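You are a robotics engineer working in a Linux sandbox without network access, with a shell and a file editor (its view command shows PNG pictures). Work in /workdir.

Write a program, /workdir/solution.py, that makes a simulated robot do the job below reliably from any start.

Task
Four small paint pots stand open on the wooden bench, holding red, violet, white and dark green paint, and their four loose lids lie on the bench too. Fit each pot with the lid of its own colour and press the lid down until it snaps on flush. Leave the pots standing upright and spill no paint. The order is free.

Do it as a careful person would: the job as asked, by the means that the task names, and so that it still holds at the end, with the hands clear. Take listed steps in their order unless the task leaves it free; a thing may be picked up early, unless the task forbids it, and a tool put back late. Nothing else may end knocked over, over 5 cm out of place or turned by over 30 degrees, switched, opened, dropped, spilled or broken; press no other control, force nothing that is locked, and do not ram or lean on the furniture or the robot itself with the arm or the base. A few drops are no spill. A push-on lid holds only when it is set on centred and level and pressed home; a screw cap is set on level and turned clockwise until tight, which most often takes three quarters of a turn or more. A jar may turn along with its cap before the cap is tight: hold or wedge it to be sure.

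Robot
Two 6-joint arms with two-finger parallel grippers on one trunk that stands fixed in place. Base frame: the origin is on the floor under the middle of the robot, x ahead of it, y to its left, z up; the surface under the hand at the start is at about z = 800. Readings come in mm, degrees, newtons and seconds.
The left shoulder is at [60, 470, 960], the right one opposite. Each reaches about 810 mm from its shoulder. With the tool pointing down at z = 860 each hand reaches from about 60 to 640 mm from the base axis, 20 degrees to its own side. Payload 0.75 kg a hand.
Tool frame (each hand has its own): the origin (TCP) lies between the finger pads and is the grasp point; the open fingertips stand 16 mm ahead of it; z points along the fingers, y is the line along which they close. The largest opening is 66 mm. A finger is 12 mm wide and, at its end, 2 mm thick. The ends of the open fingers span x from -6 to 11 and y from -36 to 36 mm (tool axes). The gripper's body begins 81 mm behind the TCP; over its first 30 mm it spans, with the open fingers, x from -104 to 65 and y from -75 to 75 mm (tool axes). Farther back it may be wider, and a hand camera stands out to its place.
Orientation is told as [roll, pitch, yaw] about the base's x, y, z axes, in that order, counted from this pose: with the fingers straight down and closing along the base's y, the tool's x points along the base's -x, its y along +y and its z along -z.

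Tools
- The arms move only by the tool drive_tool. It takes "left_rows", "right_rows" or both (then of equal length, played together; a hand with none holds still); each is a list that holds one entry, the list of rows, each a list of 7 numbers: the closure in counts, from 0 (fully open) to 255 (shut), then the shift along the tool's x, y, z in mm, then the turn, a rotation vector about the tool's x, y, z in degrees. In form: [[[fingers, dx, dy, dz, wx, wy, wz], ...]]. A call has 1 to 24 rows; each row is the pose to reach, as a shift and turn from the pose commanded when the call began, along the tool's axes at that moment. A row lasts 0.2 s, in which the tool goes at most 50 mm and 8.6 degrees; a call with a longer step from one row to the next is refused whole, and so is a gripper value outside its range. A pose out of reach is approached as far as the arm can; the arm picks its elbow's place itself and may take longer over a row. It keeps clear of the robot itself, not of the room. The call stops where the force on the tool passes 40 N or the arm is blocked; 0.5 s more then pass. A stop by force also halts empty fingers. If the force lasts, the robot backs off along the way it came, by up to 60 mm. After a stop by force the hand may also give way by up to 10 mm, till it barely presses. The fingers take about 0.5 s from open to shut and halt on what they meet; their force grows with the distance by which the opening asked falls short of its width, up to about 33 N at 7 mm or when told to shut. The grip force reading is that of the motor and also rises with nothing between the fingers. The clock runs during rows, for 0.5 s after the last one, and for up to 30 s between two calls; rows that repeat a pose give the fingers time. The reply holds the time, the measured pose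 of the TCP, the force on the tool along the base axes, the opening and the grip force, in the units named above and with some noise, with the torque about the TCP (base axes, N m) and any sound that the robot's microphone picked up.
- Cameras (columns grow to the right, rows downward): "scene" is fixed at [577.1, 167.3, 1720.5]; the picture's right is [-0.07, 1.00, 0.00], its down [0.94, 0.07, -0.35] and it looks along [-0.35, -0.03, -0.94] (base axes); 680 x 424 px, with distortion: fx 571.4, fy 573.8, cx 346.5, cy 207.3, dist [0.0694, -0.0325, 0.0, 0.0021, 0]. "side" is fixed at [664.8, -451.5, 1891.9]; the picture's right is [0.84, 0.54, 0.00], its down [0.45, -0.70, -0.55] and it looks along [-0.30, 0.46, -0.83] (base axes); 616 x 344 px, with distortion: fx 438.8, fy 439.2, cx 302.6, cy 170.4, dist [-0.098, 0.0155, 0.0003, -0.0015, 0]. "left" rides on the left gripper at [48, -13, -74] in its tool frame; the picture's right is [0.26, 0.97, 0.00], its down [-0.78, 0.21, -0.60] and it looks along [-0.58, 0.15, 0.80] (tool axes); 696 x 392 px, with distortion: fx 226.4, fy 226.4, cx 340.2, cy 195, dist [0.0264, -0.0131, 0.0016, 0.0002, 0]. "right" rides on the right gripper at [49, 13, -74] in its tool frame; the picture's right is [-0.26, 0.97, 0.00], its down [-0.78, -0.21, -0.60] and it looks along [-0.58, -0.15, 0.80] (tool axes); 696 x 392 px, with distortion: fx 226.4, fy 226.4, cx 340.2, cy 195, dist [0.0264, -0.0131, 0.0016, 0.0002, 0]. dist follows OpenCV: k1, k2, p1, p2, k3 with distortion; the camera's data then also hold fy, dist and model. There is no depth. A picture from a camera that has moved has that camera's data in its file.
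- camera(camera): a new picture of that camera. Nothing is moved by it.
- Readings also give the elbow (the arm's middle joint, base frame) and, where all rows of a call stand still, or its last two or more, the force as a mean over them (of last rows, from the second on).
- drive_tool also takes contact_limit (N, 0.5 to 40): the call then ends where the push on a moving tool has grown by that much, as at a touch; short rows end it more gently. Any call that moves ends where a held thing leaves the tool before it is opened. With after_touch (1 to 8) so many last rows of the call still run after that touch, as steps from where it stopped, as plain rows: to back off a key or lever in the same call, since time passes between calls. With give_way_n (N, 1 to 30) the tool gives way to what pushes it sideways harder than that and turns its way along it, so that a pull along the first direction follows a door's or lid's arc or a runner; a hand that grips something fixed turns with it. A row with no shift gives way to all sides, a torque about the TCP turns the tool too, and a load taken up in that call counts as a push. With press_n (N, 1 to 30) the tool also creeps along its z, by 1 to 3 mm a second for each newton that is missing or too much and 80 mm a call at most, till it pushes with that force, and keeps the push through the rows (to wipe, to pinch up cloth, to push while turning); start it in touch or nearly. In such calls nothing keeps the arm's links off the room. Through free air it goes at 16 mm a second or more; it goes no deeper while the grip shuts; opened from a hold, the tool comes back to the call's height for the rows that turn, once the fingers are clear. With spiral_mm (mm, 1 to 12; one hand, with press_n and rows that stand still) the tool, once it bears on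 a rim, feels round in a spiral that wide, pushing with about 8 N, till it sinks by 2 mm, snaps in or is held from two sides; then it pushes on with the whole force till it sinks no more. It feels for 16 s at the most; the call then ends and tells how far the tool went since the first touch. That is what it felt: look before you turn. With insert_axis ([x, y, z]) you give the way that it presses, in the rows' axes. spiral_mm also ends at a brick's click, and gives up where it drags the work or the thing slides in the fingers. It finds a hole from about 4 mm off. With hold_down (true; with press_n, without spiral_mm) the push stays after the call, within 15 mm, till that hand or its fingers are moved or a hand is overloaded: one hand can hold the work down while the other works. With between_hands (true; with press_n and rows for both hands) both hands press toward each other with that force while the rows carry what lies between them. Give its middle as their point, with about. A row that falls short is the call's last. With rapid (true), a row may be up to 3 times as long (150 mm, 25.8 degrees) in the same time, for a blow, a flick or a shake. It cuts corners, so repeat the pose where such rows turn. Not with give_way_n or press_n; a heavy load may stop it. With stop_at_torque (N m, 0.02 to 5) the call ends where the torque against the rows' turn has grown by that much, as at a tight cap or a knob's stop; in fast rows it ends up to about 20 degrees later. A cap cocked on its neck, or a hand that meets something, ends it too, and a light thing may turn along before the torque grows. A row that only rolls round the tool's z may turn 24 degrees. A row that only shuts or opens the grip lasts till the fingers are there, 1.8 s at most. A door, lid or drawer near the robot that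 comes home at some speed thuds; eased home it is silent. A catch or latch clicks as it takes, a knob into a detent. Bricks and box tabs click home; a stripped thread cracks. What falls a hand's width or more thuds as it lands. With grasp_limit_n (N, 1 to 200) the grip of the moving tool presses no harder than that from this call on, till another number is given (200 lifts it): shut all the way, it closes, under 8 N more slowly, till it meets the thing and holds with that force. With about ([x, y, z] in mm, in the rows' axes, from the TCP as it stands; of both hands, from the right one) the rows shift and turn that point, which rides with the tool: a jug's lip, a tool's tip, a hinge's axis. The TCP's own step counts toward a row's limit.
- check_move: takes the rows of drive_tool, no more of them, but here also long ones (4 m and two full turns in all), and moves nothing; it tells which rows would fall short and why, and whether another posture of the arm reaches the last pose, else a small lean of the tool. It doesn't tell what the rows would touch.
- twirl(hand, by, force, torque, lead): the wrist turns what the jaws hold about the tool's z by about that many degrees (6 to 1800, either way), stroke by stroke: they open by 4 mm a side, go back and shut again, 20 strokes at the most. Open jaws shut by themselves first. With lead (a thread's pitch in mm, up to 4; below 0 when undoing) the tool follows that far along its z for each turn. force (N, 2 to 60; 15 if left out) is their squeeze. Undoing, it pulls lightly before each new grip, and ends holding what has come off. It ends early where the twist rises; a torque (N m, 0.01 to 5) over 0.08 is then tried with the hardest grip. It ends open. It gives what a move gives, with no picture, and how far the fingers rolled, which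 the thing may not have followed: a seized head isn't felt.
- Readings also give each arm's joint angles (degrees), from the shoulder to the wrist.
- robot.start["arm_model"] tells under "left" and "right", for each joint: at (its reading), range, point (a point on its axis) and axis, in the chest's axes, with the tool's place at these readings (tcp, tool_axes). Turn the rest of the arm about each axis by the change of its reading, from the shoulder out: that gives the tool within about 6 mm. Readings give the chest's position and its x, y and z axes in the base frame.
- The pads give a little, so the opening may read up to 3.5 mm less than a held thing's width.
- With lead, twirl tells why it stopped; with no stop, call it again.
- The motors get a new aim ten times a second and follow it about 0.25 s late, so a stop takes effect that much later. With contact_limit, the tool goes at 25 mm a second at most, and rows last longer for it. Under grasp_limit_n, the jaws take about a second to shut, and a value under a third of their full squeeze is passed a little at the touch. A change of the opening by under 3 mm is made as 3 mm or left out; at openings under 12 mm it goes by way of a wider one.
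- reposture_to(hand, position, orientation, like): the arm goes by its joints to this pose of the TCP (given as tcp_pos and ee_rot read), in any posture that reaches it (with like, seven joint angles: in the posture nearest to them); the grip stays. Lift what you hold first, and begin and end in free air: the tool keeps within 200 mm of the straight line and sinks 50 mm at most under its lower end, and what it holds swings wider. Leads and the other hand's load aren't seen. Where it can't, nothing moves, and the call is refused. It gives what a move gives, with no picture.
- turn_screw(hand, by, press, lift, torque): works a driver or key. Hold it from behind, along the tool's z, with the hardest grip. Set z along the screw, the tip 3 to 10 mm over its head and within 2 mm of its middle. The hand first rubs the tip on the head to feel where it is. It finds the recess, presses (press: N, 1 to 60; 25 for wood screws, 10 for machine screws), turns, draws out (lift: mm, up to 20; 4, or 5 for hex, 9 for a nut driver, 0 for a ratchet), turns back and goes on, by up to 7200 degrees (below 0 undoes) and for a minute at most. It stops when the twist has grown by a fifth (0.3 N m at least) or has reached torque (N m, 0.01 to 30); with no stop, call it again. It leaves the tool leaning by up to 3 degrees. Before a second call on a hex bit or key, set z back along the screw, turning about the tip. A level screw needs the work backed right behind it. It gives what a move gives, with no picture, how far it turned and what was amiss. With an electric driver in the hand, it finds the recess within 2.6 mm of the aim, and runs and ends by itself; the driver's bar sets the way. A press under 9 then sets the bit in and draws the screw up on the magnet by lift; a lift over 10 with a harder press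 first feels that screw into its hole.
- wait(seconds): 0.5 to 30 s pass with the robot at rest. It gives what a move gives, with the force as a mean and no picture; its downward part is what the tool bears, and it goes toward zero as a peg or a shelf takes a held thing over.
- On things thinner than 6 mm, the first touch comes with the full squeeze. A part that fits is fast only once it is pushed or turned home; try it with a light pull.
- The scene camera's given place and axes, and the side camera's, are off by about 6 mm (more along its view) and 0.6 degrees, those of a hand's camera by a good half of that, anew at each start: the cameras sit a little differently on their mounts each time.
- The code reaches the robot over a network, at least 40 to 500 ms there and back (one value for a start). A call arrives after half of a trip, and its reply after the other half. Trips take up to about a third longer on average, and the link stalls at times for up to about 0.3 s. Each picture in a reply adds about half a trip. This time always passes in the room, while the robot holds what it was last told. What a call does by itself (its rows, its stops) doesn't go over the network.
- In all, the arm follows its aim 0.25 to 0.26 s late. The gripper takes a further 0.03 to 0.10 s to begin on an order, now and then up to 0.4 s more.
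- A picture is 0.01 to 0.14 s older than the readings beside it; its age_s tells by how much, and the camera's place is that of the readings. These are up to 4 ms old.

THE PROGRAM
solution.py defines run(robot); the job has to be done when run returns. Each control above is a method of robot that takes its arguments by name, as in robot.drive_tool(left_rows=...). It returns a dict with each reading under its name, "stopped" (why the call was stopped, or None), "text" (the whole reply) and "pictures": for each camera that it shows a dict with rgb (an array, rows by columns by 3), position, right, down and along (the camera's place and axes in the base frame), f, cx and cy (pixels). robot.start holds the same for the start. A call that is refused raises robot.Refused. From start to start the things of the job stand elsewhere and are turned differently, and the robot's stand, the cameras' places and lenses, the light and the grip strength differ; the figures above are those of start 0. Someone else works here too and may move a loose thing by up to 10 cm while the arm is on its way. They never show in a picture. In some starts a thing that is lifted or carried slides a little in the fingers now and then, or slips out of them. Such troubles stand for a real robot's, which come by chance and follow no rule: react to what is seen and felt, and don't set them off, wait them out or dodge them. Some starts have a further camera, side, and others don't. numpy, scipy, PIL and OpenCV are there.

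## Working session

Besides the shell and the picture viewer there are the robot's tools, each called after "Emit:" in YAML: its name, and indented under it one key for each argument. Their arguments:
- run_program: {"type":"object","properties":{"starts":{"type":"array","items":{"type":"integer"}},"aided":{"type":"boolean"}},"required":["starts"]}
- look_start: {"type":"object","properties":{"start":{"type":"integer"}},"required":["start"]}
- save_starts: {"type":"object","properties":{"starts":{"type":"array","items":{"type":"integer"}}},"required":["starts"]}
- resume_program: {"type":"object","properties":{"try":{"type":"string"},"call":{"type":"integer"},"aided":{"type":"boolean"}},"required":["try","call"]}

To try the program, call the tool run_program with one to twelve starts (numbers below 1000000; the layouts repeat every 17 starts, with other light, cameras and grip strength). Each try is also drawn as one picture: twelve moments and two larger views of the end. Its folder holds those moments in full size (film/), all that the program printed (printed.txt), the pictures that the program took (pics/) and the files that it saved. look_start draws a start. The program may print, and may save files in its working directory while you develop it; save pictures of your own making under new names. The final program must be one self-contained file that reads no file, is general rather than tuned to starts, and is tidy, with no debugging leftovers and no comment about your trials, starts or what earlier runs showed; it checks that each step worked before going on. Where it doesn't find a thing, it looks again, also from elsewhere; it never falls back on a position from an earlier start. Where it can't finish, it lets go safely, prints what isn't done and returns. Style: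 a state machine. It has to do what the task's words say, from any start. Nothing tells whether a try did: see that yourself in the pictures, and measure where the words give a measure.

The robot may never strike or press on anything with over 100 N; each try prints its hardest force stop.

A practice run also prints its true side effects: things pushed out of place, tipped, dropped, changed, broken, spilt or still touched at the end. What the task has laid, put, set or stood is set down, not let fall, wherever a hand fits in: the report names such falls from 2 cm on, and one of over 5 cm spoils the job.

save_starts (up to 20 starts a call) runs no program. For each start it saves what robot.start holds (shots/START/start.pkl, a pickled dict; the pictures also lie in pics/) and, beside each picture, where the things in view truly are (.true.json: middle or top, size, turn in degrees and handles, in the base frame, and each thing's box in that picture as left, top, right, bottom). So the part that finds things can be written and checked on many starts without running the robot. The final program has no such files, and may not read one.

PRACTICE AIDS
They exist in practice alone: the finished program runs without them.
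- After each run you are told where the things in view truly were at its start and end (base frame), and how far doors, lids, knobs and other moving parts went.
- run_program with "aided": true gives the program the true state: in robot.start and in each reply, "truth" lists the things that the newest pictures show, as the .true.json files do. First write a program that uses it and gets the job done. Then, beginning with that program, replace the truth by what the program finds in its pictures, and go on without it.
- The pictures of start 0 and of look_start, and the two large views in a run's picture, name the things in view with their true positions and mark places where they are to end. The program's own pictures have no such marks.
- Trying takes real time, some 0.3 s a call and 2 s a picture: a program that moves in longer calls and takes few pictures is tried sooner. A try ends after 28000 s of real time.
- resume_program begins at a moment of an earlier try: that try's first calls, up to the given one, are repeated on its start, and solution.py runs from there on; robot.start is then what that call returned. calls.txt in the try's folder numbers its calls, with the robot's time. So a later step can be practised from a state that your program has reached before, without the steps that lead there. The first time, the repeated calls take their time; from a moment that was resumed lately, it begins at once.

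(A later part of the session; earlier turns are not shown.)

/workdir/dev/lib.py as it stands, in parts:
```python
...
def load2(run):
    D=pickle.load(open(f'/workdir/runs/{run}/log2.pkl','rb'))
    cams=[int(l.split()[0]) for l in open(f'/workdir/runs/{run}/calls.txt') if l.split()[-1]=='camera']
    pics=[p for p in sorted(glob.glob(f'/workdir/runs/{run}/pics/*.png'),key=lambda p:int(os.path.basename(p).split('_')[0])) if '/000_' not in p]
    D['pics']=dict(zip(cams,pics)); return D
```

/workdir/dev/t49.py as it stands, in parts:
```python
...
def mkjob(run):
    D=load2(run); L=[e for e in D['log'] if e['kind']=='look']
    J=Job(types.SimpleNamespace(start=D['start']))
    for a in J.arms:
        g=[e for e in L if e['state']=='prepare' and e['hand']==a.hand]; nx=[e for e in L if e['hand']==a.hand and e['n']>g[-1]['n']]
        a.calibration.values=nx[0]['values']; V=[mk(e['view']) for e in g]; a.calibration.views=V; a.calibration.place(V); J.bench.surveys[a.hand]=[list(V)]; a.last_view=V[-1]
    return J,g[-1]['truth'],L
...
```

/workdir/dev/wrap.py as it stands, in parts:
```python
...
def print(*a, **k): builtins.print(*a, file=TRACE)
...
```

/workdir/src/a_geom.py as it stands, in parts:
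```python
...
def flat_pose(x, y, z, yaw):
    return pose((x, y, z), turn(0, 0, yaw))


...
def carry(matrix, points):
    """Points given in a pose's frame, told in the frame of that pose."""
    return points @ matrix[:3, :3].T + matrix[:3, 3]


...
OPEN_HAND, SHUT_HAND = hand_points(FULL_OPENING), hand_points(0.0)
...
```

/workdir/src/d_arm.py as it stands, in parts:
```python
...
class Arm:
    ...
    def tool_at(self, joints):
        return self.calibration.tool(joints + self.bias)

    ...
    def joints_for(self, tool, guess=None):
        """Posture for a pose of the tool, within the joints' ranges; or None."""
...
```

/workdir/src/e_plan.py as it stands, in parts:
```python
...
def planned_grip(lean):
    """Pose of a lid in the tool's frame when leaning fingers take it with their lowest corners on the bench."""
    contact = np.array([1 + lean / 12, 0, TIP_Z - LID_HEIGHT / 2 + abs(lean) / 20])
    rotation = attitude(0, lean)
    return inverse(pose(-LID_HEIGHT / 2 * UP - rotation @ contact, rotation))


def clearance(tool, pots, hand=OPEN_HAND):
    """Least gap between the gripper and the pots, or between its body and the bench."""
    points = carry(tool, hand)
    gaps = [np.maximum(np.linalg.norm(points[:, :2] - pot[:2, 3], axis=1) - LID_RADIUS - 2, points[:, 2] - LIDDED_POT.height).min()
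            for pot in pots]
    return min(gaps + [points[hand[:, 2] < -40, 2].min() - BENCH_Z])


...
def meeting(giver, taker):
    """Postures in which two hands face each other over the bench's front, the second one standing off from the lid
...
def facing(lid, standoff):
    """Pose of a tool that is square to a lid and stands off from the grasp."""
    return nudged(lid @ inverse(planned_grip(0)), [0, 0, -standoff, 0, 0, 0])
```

```bash
cd /workdir; sed -n '150,222p' runs/035_start11/trace.txt | cut -c1-230; sed -n '604,620p;684,700p' runs/035_start11/calls.txt
```

```text
[466] choose violet left (8, 2.4, '') 
[466] find_pot red left (42, 8.1, '') 
    measure [468.89 353.19 859.7 ] gap [-0.11 -0.81  0.1  -0.    0.    2.98]
[475] find_lid red left (42, 8.1, '') 
[482] grasp red left (42, 8.1, '') c4.5 q[  30.   25.  117.   73.   39. -122.]
    look 486  w65.5 [] 
    measure [372.08 152.24 807.29] gap [ 0.08  0.24  0.29 -0.13  0.22 -0.11]
      share 0.92
    bear 0 F[-3.3  1.3  1.7] moved [ 1.71 -0.48  4.44] dq [-0.08 -0.56 -0.02  0.06  0.06  0.25]
    look 491 lid-goal [ 2.09 -0.22 -0.04  0.01  0.28 -0.28] grip [-0.  -0.1 -0.3  0.1  0.2 -0.6] w52.5 [0.8, 0.8] 
    reach left 1 calls [-0.58 -0.11 -0.65 -0.13  0.32  0.03] [ 26.  44.  67. -12.  90. -30.]
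    bear 0 F[12.5 -7.   1.1] moved [-0.31 -0.49 -0.19] dq [ 0.06  0.13 -0.17  0.03  0.22  0.04]
   STAND red [491.11 316.15 823.82] bearing 301 tilt 65
[500] choose red left (42, 8.1, '') 
[500] search red left (42, 8.1, '') 
     seen lid10/vio[461, 111]0.88 pot3/whi[464, -24]0.77 pot3/red[470, 354]0.71 lid3/whi[373, -89]0.67 lid10/dar[376, -177]0.84 pot3/whi[465, -20]0.75 lid3/whi[375, -86]0.82
     pots {'red': [470, 354], 'vio': [461, 111], 'whi': [464, -24], 'dar': [376, -177]} lids {'whi': [375, -86, 807]}
   FELL red [489.0, 314.0, 825.0] tilt 61 found False
[543] choose red right (42, 8.1, '') 
[543] search red right (42, 8.1, '') 
     seen lid10/vio[461, 110]0.86 pot3/red[470, 354]0.72 pot3/whi[463, -24]0.68 lid10/dar[376, -178]0.88 pot3/whi[465, -20]0.78 lid3/whi[375, -86]0.80
     pots {'red': [470, 354], 'vio': [461, 110], 'whi': [465, -20], 'dar': [376, -178]} lids {'whi': [375, -86, 807]}
   FELL red [489.0, 314.0, 825.0] tilt 61 found False
[574] choose red left (42, 8.1, '') 
[574] search red left (42, 8.1, '') 
     seen lid10/vio[461, 111]0.88 pot3/whi[464, -24]0.78 pot3/red[470, 355]0.63 lid10/dar[376, -178]0.89 pot3/whi[465, -20]0.83 lid3/whi[375, -86]0.83 lid10/vio[460, 112]0.53
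     pots {'red': [470, 355], 'vio': [461, 111], 'whi': [465, -20], 'dar': [376, -178]} lids {'whi': [375, -86, 807]}
   FELL red [489.0, 314.0, 825.0] tilt 61 found False
[605] choose red right (42, 8.1, '') 
[605] topple red right (42, 8.1, '') 
    upright 0.65 [500. 322.] 165
    upright 0.49 [232.   2.] 10
    reach left 1 calls [ 0.65 -0.33  0.95 -0.06 -0.01  0.01] [18. 40. 74.  1. 80.  3.]
topple: the fingers did not close on the red lid
[611] recover red left (-12, 0.0, 'RELAY') 
[613] choose red left (-12, 0.0, 'RELAY') 
[613] search red left (-12, 0.0, 'RELAY') 
     seen lid10/vio[461, 111]0.89 pot3/whi[464, -23]0.77 pot3/red[485, 449]0.70 lid3/whi[373, -89]0.66 lid3/Non[495, 305]0.53 lid10/dar[376, -178]0.84 pot3/whi[465, -20]0.76 lid3/whi[375, -86]0.82
     pots {'red': [485, 449], 'vio': [461, 111], 'whi': [464, -23], 'dar': [376, -178]} lids {'whi': [375, -86, 807], 'red': [495, 305, 807]}
   FELL red [495.0, 303.0, 804.0] tilt 180 found True
[656] choose red right (-12, 0.0, 'RELAY') 
[657] find_pot red left (0, 0.4, '') 
    measure [486.26 447.23 859.66] gap [ 1.26 -0.77  0.06 -0.    0.    3.71]
[666] find_lid red left (0, 0.4, '') 
[672] grasp red left (0, 0.4, '') c0.2 q[ 21.  34.  88.   0.  59. -77.]
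    look 676  w65.9 [] 
    recognise [0.17, 0.21, 0.24, 0.18] None
    measure [496.91 305.66 806.41] gap [ 0.91  0.66 -0.59 -0.09  0.06 -6.75]
      share 0.71
      UNDERSIDE
    bear 0 F[-3.8  1.7  6.2] moved [ 3.15 -1.09  8.52] dq [ 0.09 -0.85 -0.34 -0.29  0.28  0.37]
    bear 0 F[-8.5  2.5  8. ] moved [ 5.27 -1.75 11.82] dq [-0.08 -1.2  -0.43  0.16  0.09  0.06]
    look 682 lid-goal [ 5.97 -1.71  2.08 -0.11 -0.31 -6.66] grip [0. 0. 0. 0. 0. 0.] w52.5 [] 
[683] turn_over red left (0, 0.4, '') 
    look 689  w65.5 [] 
    recognise [0.34, 0.69, 0.33, 0.33] [-2.67 -3.95 -0.74  6.12  1.5   0.9 ]
    reach right 4 calls [-0.15 -0.63  0.1   0.16 -0.12 -0.29] [ 39.  24. 122. 123.  77.  26.]
    look 695  w65.5 [] 
    recognise [0.35, 0.7, 0.32, 0.31] [-0.14  1.61  0.27 -0.85  0.15 -0.21]
    reach right 2 calls [-0.64  0.1   1.12  0.26 -0.38  0.11] [ 41.  25. 119. 124.  74.  28.]
    look 699  w65.5 [] 
    recognise [0.34, 0.68, 0.31, 0.32] [ 0.47 -0.32  1.01 -0.93  0.1   0.61]
    reach right 4 calls [ 0.43  0.4   1.38 -0.09 -0.26  0.23] [ 42.  25. 116. 123.  71.  30.]
    reach left 1 calls [ 0.07  0.4   0.01 -0.02 -0.15 -0.04] [ 39.  21. 119. 121.  69. -58.]
    look 709 lid-goal [-164.86 -323.42  182.01   93.38   -3.27    5.52] grip [ 1.3 -1.4  2.  -0.3 -1.  -0.5] w52.5 [0.47, 0.65] 
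[709] put_down red right (0, 0.4, '') 
     bare (array([335.,   0.]), np.float64(0.2)) left 8
    bear 0 F[-4.2 -7.3  0.6] moved [0.02 0.02 3.04] dq [ 0.05 -0.25 -0.13 -0.13  0.37  0.03]
[715] choose red right (0, 0.4, '') 
[716] find_pot red left (8, 0.4, '') 
    measure [486.39 447.26 859.65] gap [ 1.39 -0.74  0.05 -0.    0.   -3.86]
[725] find_lid red left (8, 0.4, '') 
[731] grasp red left (8, 0.4, '') c0.0 q[61. 43. 72. -2. 59. 16.]
604 1229.9 s wait
605 1230.1 s camera
606 1247.1 s reposture_to
607 1251.9 s drive_tool
608 1253.9 s drive_tool
609 1256.5 s drive_tool
610 1258.0 s drive_tool
611 1259.8 s drive_tool
612 1262.0 s drive_tool
613 1264.5 s drive_tool
614 1269.6 s drive_tool
615 1270.8 s wait
616 1271.1 s camera
617 1275.0 s drive_tool
618 1276.2 s wait
619 1276.5 s camera
620 1280.4 s drive_tool
684 1417.2 s drive_tool
685 1418.6 s drive_tool
686 1424.2 s drive_tool
687 1425.1 s drive_tool
688 1426.5 s wait
689 1426.7 s camera
690 1432.6 s drive_tool
691 1434.5 s drive_tool
692 1436.5 s drive_tool
693 1438.5 s drive_tool
694 1439.7 s wait
695 1439.9 s camera
696 1444.4 s drive_tool
697 1446.0 s drive_tool
698 1447.3 s wait
699 1447.5 s camera
700 1451.9 s drive_tool
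```

```bash
cd /workdir; ls runs/035_start11/film; cd dev; cat > t78.py <<'E'
from t49 import *
J,T,L=mkjob('035_start11'); D=load2('035_start11')
A={a.hand:a for a in J.arms}
for a in J.arms:
    e=[e for e in L if e['hand']==a.hand and e['n']<700][-1]; a.calibration.values=e['values']; a.calibration.shift=e['shift']
pots={'red':flat_pose(470,355,860,0),'green':flat_pose(376,-178,860,0)}
for e in D['log']:
    if e['kind']=='send' and (605<e['n']<616 or 683<e['n']<710):
        t=A[e['hand']].tool_at(e['joints']); P=carry(t,OPEN_HAND); lo=P[P[:,2].argmin()]
        print(e['n'],e['hand'],t[:3,3].round(),'x',t[:3,0],'z',t[:3,2],'low',lo.round(),'w',e['w'],[round(clearance(t,[p]),1) for p in pots.values()],(e['aim']-e['joints']).round(1))
    if e['kind']=='look' and 600<e['n']<720: print('   look',e['n'],e['hand'],[e['truth'][c+' paint pot']['centre'] for c in ('red','dark green')])
E
python3 t78.py
```

```text
00_0s.png
01_54s.png
02_135s.png
03_218s.png
04_362s.png
05_562s.png
06_773s.png
07_1010s.png
08_1252s.png
09_1541s.png
10_1903s.png
11_2269s.png
   look 602 right [[467.0, 351.0, 830.0], [370.0, -182.0, 830.0]]
   look 605 right [[467.0, 351.0, 830.0], [370.0, -182.0, 830.0]]
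607 left [503. 322. 899.] x [-0.96  0.26  0.07] z [-0.07  0.01 -1.  ] low [515. 355. 882.] w 65.9 [np.float64(19.4), np.float64(141.7)] [ 0.1 -1.5 -0.3 -0.  -0.   0. ]
608 left [501. 322. 876.] x [-0.96  0.26  0.13] z [-0.12  0.03 -0.99] low [513. 356. 859.] w 65.9 [np.float64(2.1), np.float64(117.1)] [ 0.  -1.2 -0.7  0.1 -0.  -0. ]
609 left [503. 321. 842.] x [-0.95  0.25  0.19] z [-0.18  0.05 -0.98] low [515. 355. 826.] w 65.9 [np.float64(2.0), np.float64(81.7)] [ 0.  -1.7 -0.1 -0.1  0.   0. ]
610 left [503. 321. 836.] x [-0.95  0.25  0.21] z [-0.2   0.05 -0.98] low [495. 286. 819.] w 65.9 [np.float64(0.8), np.float64(75.1)] [ 0.  -1.5 -0.  -0.  -0.2  0. ]
611 left [504. 319. 840.] x [-0.95  0.26  0.2 ] z [-0.19  0.05 -0.98] low [497. 284. 823.] w 3.3 [np.float64(1.6), np.float64(79.1)] [-0.2 -1.1  0.   0.2 -0.1 -0.2]
612 left [504. 319. 840.] x [-0.95  0.26  0.2 ] z [-0.19  0.05 -0.98] low [497. 284. 823.] w 65.9 [np.float64(1.6), np.float64(79.1)] [-0.2 -1.1 -0.   0.2 -0.1 -0.2]
613 left [503. 320. 901.] x [-0.96  0.26  0.07] z [-0.07  0.01 -1.  ] low [516. 353. 884.] w 65.9 [np.float64(21.1), np.float64(143.5)] [ 0.1 -1.2 -0.6  0.  -0.  -0. ]
614 left [ 319.   90. 1009.] x [-0.94  0.34  0.  ] z [-0.  0. -1.] low [312.  55. 993.] w 65.9 [np.float64(209.8), np.float64(190.4)] [-0.  -1.4 -0.7  0.1  0.2 -0.1]
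   look 616 left [[484.0, 445.0, 830.0], [370.0, -182.0, 830.0]]
   look 619 left [[484.0, 445.0, 830.0], [370.0, -182.0, 830.0]]
   look 622 left [[484.0, 445.0, 830.0], [370.0, -182.0, 830.0]]
   look 625 left [[484.0, 445.0, 830.0], [370.0, -182.0, 830.0]]
   look 628 left [[484.0, 445.0, 830.0], [370.0, -182.0, 830.0]]
   look 631 left [[484.0, 445.0, 830.0], [370.0, -182.0, 830.0]]
   look 634 left [[484.0, 445.0, 830.0], [370.0, -182.0, 830.0]]
   look 638 right [[484.0, 445.0, 830.0], [370.0, -182.0, 830.0]]
   look 641 right [[484.0, 445.0, 830.0], [370.0, -182.0, 830.0]]
   look 644 right [[484.0, 445.0, 830.0], [370.0, -182.0, 830.0]]
   look 647 right [[484.0, 445.0, 830.0], [370.0, -182.0, 830.0]]
   look 650 right [[484.0, 445.0, 830.0], [370.0, -182.0, 830.0]]
   look 653 right [[484.0, 445.0, 830.0], [370.0, -182.0, 830.0]]
   look 656 right [[484.0, 445.0, 830.0], [370.0, -182.0, 830.0]]
   look 660 left [[484.0, 445.0, 830.0], [370.0, -182.0, 830.0]]
   look 663 left [[484.0, 445.0, 830.0], [370.0, -182.0, 830.0]]
   look 666 left [[484.0, 445.0, 830.0], [370.0, -182.0, 830.0]]
   look 669 left [[484.0, 445.0, 830.0], [370.0, -182.0, 830.0]]
   look 672 left [[484.0, 445.0, 830.0], [370.0, -182.0, 830.0]]
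   look 676 left [[484.0, 445.0, 830.0], [370.0, -182.0, 830.0]]
   look 682 left [[484.0, 445.0, 830.0], [370.0, -182.0, 830.0]]
685 left [333.   1. 986.] x [-1.    0.    0.01] z [-0.   -1.   -0.01] low [357.  72. 908.] w 52.5 [np.float64(108.4), np.float64(108.4)] [-0.  -1.3 -0.7  0.1  0.1 -0.2]
687 right [335. -85. 987.] x [-0.    0.01  1.  ] z [-0.    1.   -0.01] low [ 307. -160.  883.] w 65.5 [np.float64(83.1), np.float64(20.2)] [ 0.1 -0.9 -0.3  0.4  0.5 -0.1]
   look 689 right [[484.0, 445.0, 830.0], [370.0, -182.0, 830.0]]
690 right [331. -56. 989.] x [ 0.02 -0.12  0.99] z [-0.02  0.99  0.12] low [ 359. -167.  871.] w 65.5 [np.float64(70.7), np.float64(7.7)] [-0.2 -0.4  0.1  0.3  0.1 -0.6]
691 right [332. -56. 990.] x [ 0.03 -0.12  0.99] z [-0.01  0.99  0.12] low [ 359. -167.  871.] w 65.5 [np.float64(70.7), np.float64(7.7)] [-0.4  0.1  0.4 -0.3 -0.1 -0.9]
692 right [331. -60. 965.] x [ 0.04 -0.07  1.  ] z [-0.01  1.    0.07] low [ 356. -177.  851.] w 65.5 [np.float64(51.0), np.float64(-8.6)] [-0.1 -1.3 -0.3  0.2  0.5 -0.1]
693 right [331. -58. 982.] x [ 0.03 -0.11  0.99] z [-0.01  0.99  0.11] low [ 358. -171.  865.] w 65.5 [np.float64(64.6), np.float64(1.6)] [-0.2 -1.  -0.5 -0.3  0.3  0.2]
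   look 695 right [[484.0, 445.0, 830.0], [412.0, -185.0, 830.0]]
696 right [331. -38. 981.] x [ 0.03 -0.08  1.  ] z [-0.01  1.    0.09] low [ 357. -153.  866.] w 65.5 [np.float64(65.9), np.float64(2.9)] [ 0.  -1.4 -0.2  0.3  0.2 -0.2]
697 right [330. -38. 986.] x [ 0.02 -0.1   1.  ] z [-0.01  1.    0.1 ] low [ 358. -152.  870.] w 65.5 [np.float64(70.1), np.float64(7.1)] [-0.  -1.3 -0.2  0.3 -0.1  0.2]
   look 699 right [[484.0, 445.0, 830.0], [412.0, -185.0, 830.0]]
700 right [332. -25. 983.] x [ 0.04 -0.07  1.  ] z [-0.02  1.    0.07] low [ 359. -141.  870.] w 65.5 [np.float64(69.7), np.float64(11.6)] [ 0.  -1.5 -0.2  0.3  0.1 -0.2]
701 right [331. -25. 990.] x [ 0.03 -0.08  1.  ] z [-0.02  1.    0.08] low [ 358. -141.  875.] w 65.5 [np.float64(75.4), np.float64(12.5)] [-0.1 -1.  -0.4 -0.1  0.1  0.1]
702 right [331. -25. 984.] x [ 0.04 -0.07  1.  ] z [-0.02  1.    0.07] low [ 358. -142.  870.] w 65.5 [np.float64(70.3), np.float64(11.5)] [-0.  -1.4 -0.5 -0.   0.1  0.1]
703 right [332. -24. 989.] x [ 0.03 -0.07  1.  ] z [-0.03  1.    0.08] low [ 360. -140.  875.] w 65.5 [np.float64(74.8), np.float64(11.9)] [ 0.1 -1.2 -0.2  0.5  0.2 -0.1]
704 right [332. -24. 989.] x [ 0.03 -0.07  1.  ] z [-0.02  1.    0.08] low [ 360. -140.  875.] w 52.5 [np.float64(74.9), np.float64(11.9)] [ 0.1 -1.2 -0.2  0.3  0.3 -0.1]
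705 left [333.   1. 990.] x [-1.  0. -0.] z [-0. -1. -0.] low [309.  71. 912.] w 65.9 [np.float64(111.6), np.float64(111.6)] [-0.1 -1.1 -0.4  0.2  0.  -0. ]
706 left [333.  51. 990.] x [-1.    0.   -0.01] z [-0. -1. -0.] low [309. 121. 911.] w 65.9 [np.float64(111.4), np.float64(111.4)] [ 0.1 -1.2 -0.4  0.1 -0.1  0.1]
   look 709 right [[484.0, 445.0, 830.0], [412.0, -185.0, 830.0]]
   look 719 left [[484.0, 445.0, 830.0], [412.0, -185.0, 830.0]]
```

```bash
cd /workdir; cat > solution.py <<'E'
def show(robot, tag):
    r = robot.camera(camera="scene"); s = robot.camera(camera="left")
    print(tag, [(t["name"], t["centre"], t.get("yaw"), t.get("tilt")) for t in r["truth"] + s["truth"] if t["name"].startswith("red")])
def run(robot):
    show(robot, "before")
    r = robot.drive_tool(left_rows=[[[255, 0, 0, 0, 0, 0, 0]] * 3]); print(r["text"][:600])
    show(robot, "shut")
    r = robot.drive_tool(left_rows=[[[0, 0, 0, 0, 0, 0, 0]] * 3])
    show(robot, "open")
E
```

```text
(no output)
```

Emit:
resume_program:
  try: "035_start11"
  call: 610
  aided: true

```text
start 11: the program ran to its end; ended at 1264 s after 8 calls; force stops 1, the hardest at 40 N; side effects: pot/cap is still touched; picture: runs/036_start11/film.png
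truly, at the start (base frame, mm): red paint pot middle [467.0, 351.0, 830.0], turned 93.0 degrees; violet paint pot middle [464.0, 119.0, 830.0], turned -12.0 degrees; white paint pot middle [461.0, -26.0, 830.0], turned 89.0 degrees; dark green paint pot middle [370.0, -181.0, 830.0], turned -152.0 degrees; violet pot lid middle [370.0, 270.0, 804.0], turned -90.0 degrees; red pot lid middle [370.0, 150.0, 804.0], turned -90.0 degrees; white pot lid middle [370.0, -90.0, 804.0], turned -90.0 degrees; fine brush middle [519.0, 147.0, 817.0], turned 158.0 degrees; dark green pot lid middle [370.0, 30.0, 804.0], turned -90.0 degrees; gessoed panel middle [615.0, 265.0, 809.0], turned -91.0 degrees; bare lime panel middle [615.0, 405.0, 809.0], turned -88.0 degrees; gilded panel middle [615.0, 125.0, 809.0], turned -89.0 degrees; agate burnisher middle [518.0, -210.0, 806.0], turned 90.0 degrees; gilding drawer middle [469.0, 157.0, 670.0], slid to 0.0 (shut 0.0, open 340.0); varnish brush middle [547.0, -223.0, 806.0], turned 90.0 degrees; bole brush middle [575.0, -220.0, 805.0], turned 90.0 degrees
truly, at the end (base frame, mm): red paint pot middle [471.0, 371.0, 830.0], turned 103.0 degrees; violet paint pot middle [459.0, 108.0, 830.0], turned -11.0 degrees; white paint pot middle [461.0, -26.0, 830.0], turned 89.0 degrees; dark green paint pot middle [370.0, -182.0, 830.0], turned -152.0 degrees; red pot lid middle [495.0, 310.0, 817.0], turned 76.0 degrees; gessoed panel middle [615.0, 265.0, 809.0], turned -91.0 degrees; bare lime panel middle [615.0, 405.0, 809.0], turned -88.0 degrees; fine brush middle [523.0, 156.0, 818.0], turned 137.0 degrees; violet pot lid middle [459.0, 108.0, 860.0], turned -12.0 degrees; gilded panel middle [615.0, 125.0, 809.0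], turned -89.0 degrees; dark green pot lid middle [370.0, -182.0, 860.0], turned -62.0 degrees; drying rack middle [630.0, 620.0, 850.0], turned -90.0 degrees; finished olive panel middle [615.0, -15.0, 809.0], turned -92.0 degrees; light box power button middle [775.0, 65.0, 822.0], slid to -0.0 (shut 0.0, open 2.0); water mister trigger middle [575.0, -604.0, 980.0], turned to -0.0 degrees (shut 0.0, open 20.0); sanding block middle [570.0, -390.0, 815.0], turned 0.0 degrees
truly, parts that move: gilding drawer slides from 0 (shut) to 340 (open) mm: 0 at the start, 0 to 0 on the way, 0 at the end; light box power button slides from 0 (shut) to 2 (open) mm: -0 at the start, -0 to -0 on the way, -0 at the end; card drawer slides from 0 (shut) to 340 (open) mm: 0 at the start, 0 to 0 on the way, 0 at the end; water mister trigger turns from 0 (shut) to 20 (open) degrees: -0 at the start, -0 to -0 on the way, -0 at the end
before [('red paint pot', [467.0, 351.0, 830.0], 93.0, 0), ('red pot lid', [489.0, 314.0, 825.0], -57.0, 61), ('red paint pot', [467.0, 351.0, 830.0], 93.0, 0), ('red pot lid', [489.0, 314.0, 825.0], -57.0, 61)]
t: 1260.5
left_tcp_pos: [502.7, 317.1, 842.2]
left_ee_rot: [-0.1, 12.8, -15.6]
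left_contact_force: [5.2, -2.0, 3.4]
left_mean force: [4.81, -2.48, 2.16]
left_moment: [0.04, 0.35, 0.03]
left_gripper_width: 3.3
left_gripper_force: 33.2
left_joint angles: [18.7, 39.4, 0.0, 73.5, 0.8, 79.9, 2.9]
left_elbow: [284.1, 394.0, 1154.1]
right_tcp_pos: [250.4, -420.1, 1056.0]
right_ee_rot: [-0.3, 1.1, 0.2]
right_contact_force: [5.2, 1.9, 0.1]
right_mean force: [5.53, 1.98, 0.72]
right_moment: [-0.03, -0.15, 0.01]
right_gripper_width: 65.5
right_gripper_force: 0.0
right_joint angles: [14.7, -30.1, 0.0, 118
shut [('red paint pot', [471.0, 371.0, 830.0], 103.0, 0), ('red pot lid', [489.0, 322.0, 830.0], -1.0, 97), ('red paint pot', [471.0, 371.0, 830.0], 103.0, 0), ('red pot lid', [489.0, 322.0, 830.0], -1.0, 97)]
open [('red paint pot', [471.0, 371.0, 830.0], 103.0, 0), ('red pot lid', [495.0, 310.0, 817.0], 76.0, 150), ('red paint pot', [471.0, 371.0, 830.0], 103.0, 0), ('red pot lid', [495.0, 310.0, 817.0], 76.0, 150)]
```

```bash
cd /workdir; cat > solution.py <<'E'
def show(robot, tag):
    s = robot.camera(camera="left")
    print(tag, [(t["name"], t["centre"], t.get("yaw"), t.get("tilt")) for t in s["truth"] if t["name"].startswith("red")])
def run(robot):
    for c in (50, 0, 65, 0, 75, 0, 85, 0, 100):
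        r = robot.drive_tool(right_rows=[[[c, 0, 0, 0, 0, 0, 0]] * 3]); print(c, r["right_gripper_width"], end="; ")
    r = robot.drive_tool(left_rows=[[[75, 0, 0, 0, 0, 0, 0]] * 3]); print(r["left_gripper_width"], r["left_gripper_force"])
    show(robot, "shut")
    r = robot.drive_tool(left_rows=[[[0, 0, 0, 0, 0, 0, 0]] * 3])
    show(robot, "open")
E
```

```text
(no output)
```

Emit:
resume_program:
  try: "035_start11"
  call: 610
  aided: true

```text
start 11: the program ran to its end; ended at 1276 s after 13 calls; force stops 0; side effects: none; picture: runs/037_start11/film.png
truly, at the start (base frame, mm): red paint pot middle [467.0, 351.0, 830.0], turned 93.0 degrees; violet paint pot middle [464.0, 119.0, 830.0], turned -12.0 degrees; white paint pot middle [461.0, -26.0, 830.0], turned 89.0 degrees; dark green paint pot middle [370.0, -181.0, 830.0], turned -152.0 degrees; violet pot lid middle [370.0, 270.0, 804.0], turned -90.0 degrees; red pot lid middle [370.0, 150.0, 804.0], turned -90.0 degrees; white pot lid middle [370.0, -90.0, 804.0], turned -90.0 degrees; fine brush middle [519.0, 147.0, 817.0], turned 158.0 degrees; dark green pot lid middle [370.0, 30.0, 804.0], turned -90.0 degrees; gessoed panel middle [615.0, 265.0, 809.0], turned -91.0 degrees; bare lime panel middle [615.0, 405.0, 809.0], turned -88.0 degrees; gilded panel middle [615.0, 125.0, 809.0], turned -89.0 degrees; agate burnisher middle [518.0, -210.0, 806.0], turned 90.0 degrees; gilding drawer middle [469.0, 157.0, 670.0], slid to 0.0 (shut 0.0, open 340.0); varnish brush middle [547.0, -223.0, 806.0], turned 90.0 degrees; bole brush middle [575.0, -220.0, 805.0], turned 90.0 degrees
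truly, at the end (base frame, mm): red paint pot middle [467.0, 351.0, 830.0], turned 93.0 degrees; violet paint pot middle [459.0, 108.0, 830.0], turned -11.0 degrees; white paint pot middle [461.0, -26.0, 830.0], turned 89.0 degrees; dark green paint pot middle [370.0, -182.0, 830.0], turned -152.0 degrees; red pot lid middle [489.0, 314.0, 825.0], turned -57.0 degrees; gessoed panel middle [615.0, 265.0, 809.0], turned -91.0 degrees; bare lime panel middle [615.0, 405.0, 809.0], turned -88.0 degrees; fine brush middle [523.0, 156.0, 818.0], turned 137.0 degrees; violet pot lid middle [459.0, 108.0, 860.0], turned -12.0 degrees; gilded panel middle [615.0, 125.0, 809.0], turned -89.0 degrees; dark green pot lid middle [370.0, -182.0, 860.0], turned -62.0 degrees; drying rack middle [630.0, 620.0, 850.0], turned -90.0 degrees; finished olive panel middle [615.0, -15.0, 809.0], turned -92.0 degrees; light box power button middle [775.0, 65.0, 822.0], slid to -0.0 (shut 0.0, open 2.0); water mister trigger middle [575.0, -604.0, 980.0], turned to -0.0 degrees (shut 0.0, open 20.0); sanding block middle [570.0, -390.0, 815.0], turned 0.0 degrees
truly, parts that move: gilding drawer slides from 0 (shut) to 340 (open) mm: 0 at the start, 0 to 0 on the way, 0 at the end; light box power button slides from 0 (shut) to 2 (open) mm: -0 at the start, -0 to -0 on the way, -0 at the end; water mister trigger turns from 0 (shut) to 20 (open) degrees: -0 at the start, -0 to -0 on the way, -0 at the end
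50 52.5; 0 65.5; 65 49.6; 0 65.5; 75 46.6; 0 65.5; 85 43.7; 0 65.5; 100 39.6; 46.6 0.1
shut [('red paint pot', [467.0, 351.0, 830.0], 93.0, 0), ('red pot lid', [489.0, 314.0, 825.0], -57.0, 61)]
open [('red paint pot', [467.0, 351.0, 830.0], 93.0, 0), ('red pot lid', [489.0, 314.0, 825.0], -57.0, 61)]
```

```bash
cd /workdir/dev; cat > t79.py <<'E'
from t49 import *
import lib
for run in ('035_start11','032_start128'):
  J,T,L=mkjob(run)
  for P in ((335,0,988),(335,0,1010),(335,0,1030),(320,0,1030),(335,0,1050)):
    lib.MEETING_POINT=P
    for g,t in (J.arms,J.arms[::-1]):
        out=[]
        for lean in (-24,0,24,42):
            g.grip=planned_grip(lean)
            try:
                a,b,lid=meeting(g,t); low=[carry(x.tool_at(q),OPEN_HAND)[:,2].min() for x,q in ((g,a),(t,b))]
                near=t.joints_for(facing(lid,-2),b)
                out.append(f'{a[2:].round().astype(int)}{b[2:].round().astype(int)}{near is not None} {low[0]:.0f} {low[1]:.0f}')
            except Setback as e: out.append('none')
        g.grip=None
        print(P,g.hand[0],' | '.join(out))
E
python3 t79.py; python3 -c "
from t49 import *
J,T,L=mkjob('035_start11'); print(J.arms[0].chain.limits)"
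```

```text
(335, 0, 988) l [112 126  63 -57][98 90 89 48]True 910 883 | [112 126  63 -57][125 115  72  30]True 910 883 | [112 126  64  33][115  81  49 -21]True 884 978 | [112 126  64  33][100  43  51  17]True 884 1004
(335, 0, 988) r [112 122  63 -58][98 93 89 49]True 910 883 | [112 122  63  32][124 118  72 -58]True 884 911 | [112 122  63  32][115  85  49 -21]True 884 978 | [112 122  63  32][100  47  51  18]True 884 1004
(335, 0, 1010) l [111 124  61 -54][98 90 89 51]True 932 905 | [111 124  61 -54][124 114  70  34]True 932 905 | [111 124  61  36][113  77  50 -16]True 906 1000 | [111 124  61  36][97 41 54 21]True 906 1026
(335, 0, 1010) r [111 121  61 -55][97 93 89 52]True 932 905 | [111 121  61  35][123 117  70 -54]True 906 933 | [111 121  61  35][113  81  50 -15]True 906 1000 | [111 121  61  35][97 45 53 22]True 906 1026
(335, 0, 1030) l [110 122  60 -50][97 89 88 54]True 952 925 | [110 122  60 -50][123 112  68  38]True 952 925 | [110 123  60  39][110  74  51 -11]True 926 1020 | [110 123  60  39][94 39 57 24]True 926 1046
(335, 0, 1030) r [110 119  59 -51][97 93 89 55]True 952 925 | [110 119  59  38][123 115  69 -51]True 926 953 | [110 119  59  38][111  77  50 -10]True 926 1020 | [110 119  59  38][94 43 56 25]True 926 1046
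(320, 0, 1030) l [113 125  59 -52][100  90  88  52]True 952 925 | [113 125  59 -52][126 114  68  36]True 952 925 | [113 125  59  38][113  74  49 -11]True 926 1020 | [113 125  59  38][96 39 55 25]True 926 1046
(320, 0, 1030) r [113 121  59 -53][100  93  88  53]True 952 925 | [113 121  59  37][125 117  68 -52]True 926 953 | [113 121  59  37][113  78  49 -11]True 926 1020 | [113 121  59  37][97 42 55 26]True 926 1046
(335, 0, 1050) l [105  97  45 -25][ 97 100  97  41]True 993 895 | [105  97  45 -25][124 125  85  27]True 993 894 | [109 121  58  43][108  70  52  -6]True 946 1040 | [109 121  58  43][90 38 60 27]True 946 1066
(335, 0, 1050) r [104  93  45 -26][ 97 103  98  42]True 993 895 | [104  93  45 -26][123 128  86  28]True 993 894 | [109 117  57  42][108  74  51  -6]True 946 1040 | [109 117  57  42][91 41 59 28]True 946 1066
(335, 0, 988) l [111 121  62 -59][98 91 85 49]True 910 883 | [111 121  62  31][124 116  69 -58]True 884 911 | [111 121  62  31][115  82  46 -20]True 884 978 | [111 121  62  31][100  45  47  18]True 884 1004
(335, 0, 988) r [112 124  60 -57][98 88 87 47]True 910 883 | [112 124  60 -57][124 113  71  29]True 910 883 | [112 124  60  33][115  79  48 -23]True 884 978 | [112 124  60  33][100  42  49  16]True 884 1004
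(335, 0, 1010) l [111 119  60 -56][97 91 85 52]True 932 905 | [111 119  60  34][124 115  67 -54]True 906 933 | [111 119  60  34][113  79  47 -15]True 906 1000 | [111 119  60  34][97 43 50 22]True 906 1026
(335, 0, 1010) r [111 122  58 -53][97 87 87 50]True 932 905 | [111 122  58 -53][124 112  69  33]True 932 905 | [111 122  58  37][113  76  48 -17]True 906 1000 | [111 122  58  37][97 40 52 20]True 906 1026
(335, 0, 1030) l [110 117  58 -52][97 91 85 55]True 952 925 | [110 117  58  38][123 113  65 -50]True 926 953 | [110 117  58  38][111  75  47 -10]True 926 1020 | [110 117  58  38][94 41 53 25]True 926 1046
(335, 0, 1030) r [110 121  56 -50][96 87 87 53]True 952 925 | [110 121  56 -50][123 111  67  37]True 952 925 | [110 121  56  40][110  72  49 -12]True 926 1020 | [110 121  56  40][94 38 54 23]True 926 1046
(320, 0, 1030) l [113 119  58 -54][100  91  84  53]True 952 925 | [113 119  58  36][125 115  65 -52]True 926 953 | [113 119  58  36][113  76  46 -10]True 926 1020 | [113 119  58  36][96 40 52 26]True 926 1046
(320, 0, 1030) r [113 123  56 -52][100  88  86  51]True 952 925 | [113 123  56 -52][126 112  67  35]True 952 925 | [113 123  56  38][113  73  47 -13]True 926 1020 | [113 123  56  38][96 37 53 24]True 926 1046
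(335, 0, 1050) l [104  92  44 -27][ 97 102  94  43]True 993 895 | [104  92  44 -27][123 126  82  28]True 993 894 | [109 116  56  41][108  72  48  -5]True 946 1040 | [109 116  56  41][91 39 56 28]True 946 1066
(335, 0, 1050) r [104  95  42 -25][96 98 96 41]True 993 895 | [104  95  42 -25][123 122  84  26]True 993 894 | [109 119  54  43][108  69  50  -8]True 946 1040 | [109 119  54  43][91 36 57 26]True 946 1066
[[-175. -104.    2. -175. -105. -175.]
 [ 175.   70.  178.  175.  126.  175.]]
```

```bash
cd /workdir; sed -n '248,410p' runs/035_start11/trace.txt | grep -vE "bear|seen |pots \{" | cut -c1-170
```

```text
[770] choose red left (8, 0.4, '') 
[771] find_pot white right (42, 11.8, '') 
    measure [464.81 -20.21 859.87] gap [-0.19 -0.21  0.27  0.   -0.    0.7 ]
[781] find_lid white right (42, 11.8, '') 
[787] grasp white right (42, 11.8, '') c5.3 q[ 66.  33. 103. -64.  46. 110.]
    look 791  w65.9 [] 
    measure [374.49 -85.5  806.35] gap [ 0.49 -0.5  -0.65 -0.16 -0.32  0.77]
      share 0.9
    look 796 lid-goal [ 2.41  0.64 -1.36  0.4  -0.85  0.64] grip [ 0.4 -0.7 -1.8  0.6 -0.5  0.2] w52.5 [0.24, 0.7] 
    reach right 1 calls [ 0.68 -0.08  0.16  0.16 -0.25 -0.1 ] [ 33.  56.  44.   6. 103.  21.]
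[805] choose white right (42, 11.8, '') 
[805] search white right (42, 11.8, '') 
   FELL white [483.0, -177.0, 804.0] tilt 180 found True
[836] choose white left (42, 11.8, '') 
[837] find_pot white right (16, 5.3, '') 
    measure [464.91 -20.11 859.96] gap [-0.09 -0.11  0.36  0.   -0.    0.23]
[847] find_lid white right (16, 5.3, '') 
[853] grasp white right (16, 5.3, '') c3.4 q[  33.   57.   46.    2.   95. -165.]
    look 857  w65.9 [] 
    recognise [0.17, 0.18, 0.15, 0.22] None
    measure [ 489.35 -170.86  807.03] gap [-0.65  0.14  0.03  0.04  0.04 -3.41]
      share 0.89
      UNDERSIDE
    look 863 lid-goal [ 0.85 -0.03  1.38 -0.31  0.38 -3.78] grip [-0.  0.  0.  0.  0.  0.] w52.5 [] 
[864] turn_over white right (16, 5.3, '') 
    look 869  w65.5 [] 
    recognise [0.26, 0.18, 0.21, 0.43] [ 0.52  4.43  2.78 -0.15  0.74 -2.44]
    reach left 3 calls [-0.4  -0.34 -0.53  0.02 -0.14 -0.11] [ 37.  13. 114.  98.  55. -35.]
    look 874  w65.5 [] 
    recognise [0.22, 0.21, 0.17, 0.39] [ 0.9  -4.21 -1.   -7.91 -0.95  1.46]
    reach left 2 calls [ 0.35  0.9   1.01 -0.14 -0.3  -0.11] [ 40.  18. 115. 113.  59. -48.]
    look 878  w65.5 [] 
    recognise [0.22, 0.24, 0.21, 0.35] None
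    reach left 3 calls [-0.19  0.72 -0.85  0.04  0.26  0.21] [ 33.  13. 121. 108.  64. -48.]
turn_over: the top of the white lid is not seen
[883] recover white right (16, 5.3, '') 
[883] put_down white right (16, 5.3, '') 
     bare (array([335.,   0.]), np.float64(0.4)) right 24
[889] choose white right (16, 5.3, '') 
[889] find_pot white right (24, 1.6, '') 
    measure [465.13 -20.2  860.  ] gap [ 0.13 -0.2   0.4   0.   -0.    0.37]
[898] find_lid white right (24, 1.6, '') 
[904] grasp white right (24, 1.6, '') c0.2 q[ 63.  35.  90. -16.  35.  25.]
    look 908  w65.5 [] 
    recognise [0.23, 0.19, 0.19, 0.28] None
    measure [335.72   2.6  805.86] gap [ 0.72  0.6  -1.14  0.01 -0.21  0.45]
      share 0.87
      UNDERSIDE
    look 914 lid-goal [ 2.    2.67  0.08  0.13 -0.17  0.45] grip [0. 0. 0. 0. 0. 0.] w52.5 [] 
[915] turn_over white right (24, 1.6, '') 
    look 920  w65.5 [] 
    recognise [0.22, 0.16, 0.2, 0.41] [ 0.29 -1.55  0.86 -6.57 -0.18 -0.71]
    reach left 2 calls [ 0.77 -0.18  0.83 -0.09 -0.09  0.04] [ 39.  12. 114.  99.  51. -34.]
    look 924  w65.5 [] 
    recognise [0.2, 0.2, 0.18, 0.36] [ 0.3  -0.7   0.04 -0.12 -0.13 -0.37]
    reach left 3 calls [ 0.29 -0.19 -1.12  0.04  0.48  0.18] [ 41.  15. 111. 100.  50. -34.]
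    look 929  w65.5 [] 
    recognise [0.23, 0.22, 0.23, 0.34] None
    reach left 1 calls [ 0.55  0.65  0.52 -0.01 -0.25 -0.07] [ 35.   8. 117.  95.  55. -33.]
turn_over: the top of the white lid is not seen
[932] recover white right (24, 1.6, '') 
[932] put_down white right (24, 1.6, '') 
     bare (array([335.,   0.]), np.float64(0.5)) right 24
[938] choose white right (24, 1.6, '') 
[938] find_pot white right (24, 2.0, '') 
    measure [465.18 -20.34 860.12] gap [ 0.18 -0.34  0.52  0.   -0.    0.21]
[947] find_lid white right (24, 2.0, '') 
[953] grasp white right (24, 2.0, '') c0.2 q[ 63.  35.  91. -16.  35.  25.]
    look 957  w65.5 [] 
    recognise [0.24, 0.19, 0.19, 0.27] None
    measure [334.88   0.57 805.95] gap [ 0.88  0.57 -1.05  0.02 -0.21 -0.03]
      share 0.87
      UNDERSIDE
    look 963 lid-goal [ 2.11  2.75  0.23  0.13 -0.25 -0.17] grip [0. 0. 0. 0. 0. 0.] w52.5 [] 
[964] turn_over white right (24, 2.0, '') 
    look 969  w65.5 [] 
    recognise [0.22, 0.21, 0.2, 0.4] [ 0.9  -1.09  1.21 -6.46 -0.29 -0.59]
    reach left 1 calls [-0.01 -0.31  0.26 -0.02 -0.16  0.23] [ 39.  12. 114.  99.  51. -34.]
    look 972  w65.5 [] 
    recognise [0.23, 0.2, 0.17, 0.37] [ 0.4  -0.66  0.05 -0.47 -0.15 -0.17]
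    reach left 1 calls [-0.43 -0.73 -0.25  0.04 -0.09  0.23] [ 41.  14. 112. 101.  49. -35.]
    look 975  w65.5 [] 
    recognise [0.22, 0.24, 0.25, 0.33] None
    reach left 1 calls [-0.63 -0.68  0.69 -0.01 -0.07  0.03] [ 35.   8. 117.  96.  54. -34.]
turn_over: the top of the white lid is not seen
[978] recover white right (24, 2.0, '') 
[978] put_down white right (24, 2.0, '') 
     bare (array([335.,   0.]), np.float64(1.0)) right 30
[984] choose white right (24, 2.0, '') 
[984] find_pot white right (30, 2.3, '') 
    measure [465.07 -20.36 860.26] gap [ 0.07 -0.36  0.66  0.   -0.    0.25]
[993] find_lid white right (30, 2.3, '') 
[999] grasp white right (30, 2.3, '') c0.4 q[ 63.  33.  97. -26.  26.  35.]
    look 1003  w65.9 [] 
    recognise [0.22, 0.18, 0.19, 0.27] None
    measure [334.41  -1.36 806.12] gap [ 0.41  0.64 -0.88  0.05 -0.2  -0.14]
      share 0.86
      UNDERSIDE
    look 1009 lid-goal [ 1.46  2.51 -0.09 -0.01 -0.29 -0.3 ] grip [0. 0. 0. 0. 0. 0.] w52.5 [] 
[1010] turn_over white right (30, 2.3, '') 
    look 1015  w65.5 [] 
    recognise [0.23, 0.18, 0.19, 0.44] [ 4.78 -0.39  0.85 -0.54 -0.19  0.33]
    reach left 1 calls [-0.07 -0.14 -0.67  0.03  0.24 -0.02] [ 41.   9. 107.  75.  45. -10.]
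    look 1018  w65.5 [] 
    recognise [0.2, 0.17, 0.18, 0.41] [-0.5  -0.18  0.22 -0.51 -0.14 -0.21]
    reach left 2 calls [ 0.35 -0.04  0.22  0.08  0.04 -0.06] [ 43.  12. 106.  77.  43. -12.]
    look 1022  w65.5 [] 
    recognise [0.21, 0.16, 0.21, 0.35] [-0.56  0.    0.32 -0.33  0.18 -0.65]
    reach left 1 calls [ 0.59  0.03 -1.09  0.02 -0.12  0.03] [ 44.  14. 104.  79.  43. -13.]
    reach right 1 calls [-1.18  0.61 -0.28 -0.23 -0.24  0.41] [ 39.  21. 119. 118.  68.  31.]
    look 1029 lid-goal [  4.49  19.52 187.45 -58.12 -23.54 -41.21] grip [ -2.2   1.2   3.8   0.2 -29.7   0.3] w52.5 [0.26, 0.33] 
[1029] put_down white left (30, 2.3, '') 
     bare (array([335.,   0.]), np.float64(0.3)) right 16
[1034] choose white left (30, 2.3, '') 
[1034] find_pot white left (30, 3.2, '') 
    measure [463.87 -23.49 859.99] gap [-0.13  0.51  0.39 -0.    0.   -0.5 ]
[1043] find_lid white left (30, 3.2, '') 
[1049] grasp white left (30, 3.2, '') c0.7 q[ 53.  36.  90.  34.  35. -62.]
    look 1053  w65.5 [] 
    recognise [0.22, 0.16, 0.43, 0.16] [0.7  3.54 0.58 0.09 0.26 0.59]
    measure [336.59  -3.25 807.53] gap [ 0.59  0.75  0.53 -0.06  0.25  0.48]
      share 0.93
    look 1059 lid-goal [ 2.78 -0.14  0.22 -0.3   0.23  0.97] grip [-1.7 -0.2 -1.1  0.1  0.1 -0.1] w52.5 [0.21, 0.83] 
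[1060] bring white left (30, 3.2, '') 
    look 1063 lid-goal [ 1.25 -6.83 26.72  0.17  0.29 -0.41] grip [-2.  -0.2 -0.9 -0.1  0.2 -0.4] w52.5 [0.72, 0.72] 
    measure [464.02 -23.58 859.96] gap [ 0.15 -0.09 -0.03  0.    0.   -0.21]
[1063] set_on white left (30, 3.2, '') c1.2 q[ 44.  51.  49.  25.  62. -56.]
    look 1070 lid-goal [ 0.49  0.01  8.77 -0.59 -0.46  0.  ] grip [-2.1 -0.2 -0.8 -0.2  0.3 -0.4] w52.5 [0.75, 0.75] T [0. 0.] z 869.0 tilt 1 dyaw 1.0 pot [461.0, -26.0, 
    line_up 4 calls [-0.06  0.54  0.   -0.27 -0.13  0.  ] gap 5.2
    look 1073 lid-goal [-0.34  0.38  3.07 -1.17 -0.3   0.22] grip [-2.1 -0.3 -0.8 -0.  -0.6 -0.3] w52.5 [0.74, 0.74] T [0. 1.] z 863.0 tilt 1 dyaw 1.0 pot [461.0, -26.0, 
[1073] press white left (30, 3.2, '') 
    look 1076 lid-goal [-0.8   1.25  0.95 -0.3   0.09  0.39] grip [-2.1 -0.3 -0.7 -0.1  0.1 -0.3] w52.5 [0.73, 0.73] T [0. 0.] z 861.0 tilt 0 dyaw 1.0 pot [460.0, -24.0, 
    look 1079 lid-goal [-0.86  1.35  0.83 -0.22  0.21  0.31] grip [-2.1 -0.3 -0.7 -0.1  0.2 -0.4] w52.5 [0.73, 0.73] T [0. 0.] z 861.0 tilt 0 dyaw 1.0 pot [460.0, -24.0, 
       heard: snap
[1081] release white left (30, 3.2, '') 
[1083] check white left (30, 3.2, '') 
    look 1085  w65.9 [] T [0. 0.] z 860.0 tilt 0 dyaw 1.0 pot [460.0, -23.0, 830.0] 0
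    recognise [0.85, 0.2, 0.13, 0.17] [-1.39  2.89 -0.19 -0.08  0.44  0.04]
The white lid sits flush on its pot.
[1085] choose white left (30, 3.2, '') 
```

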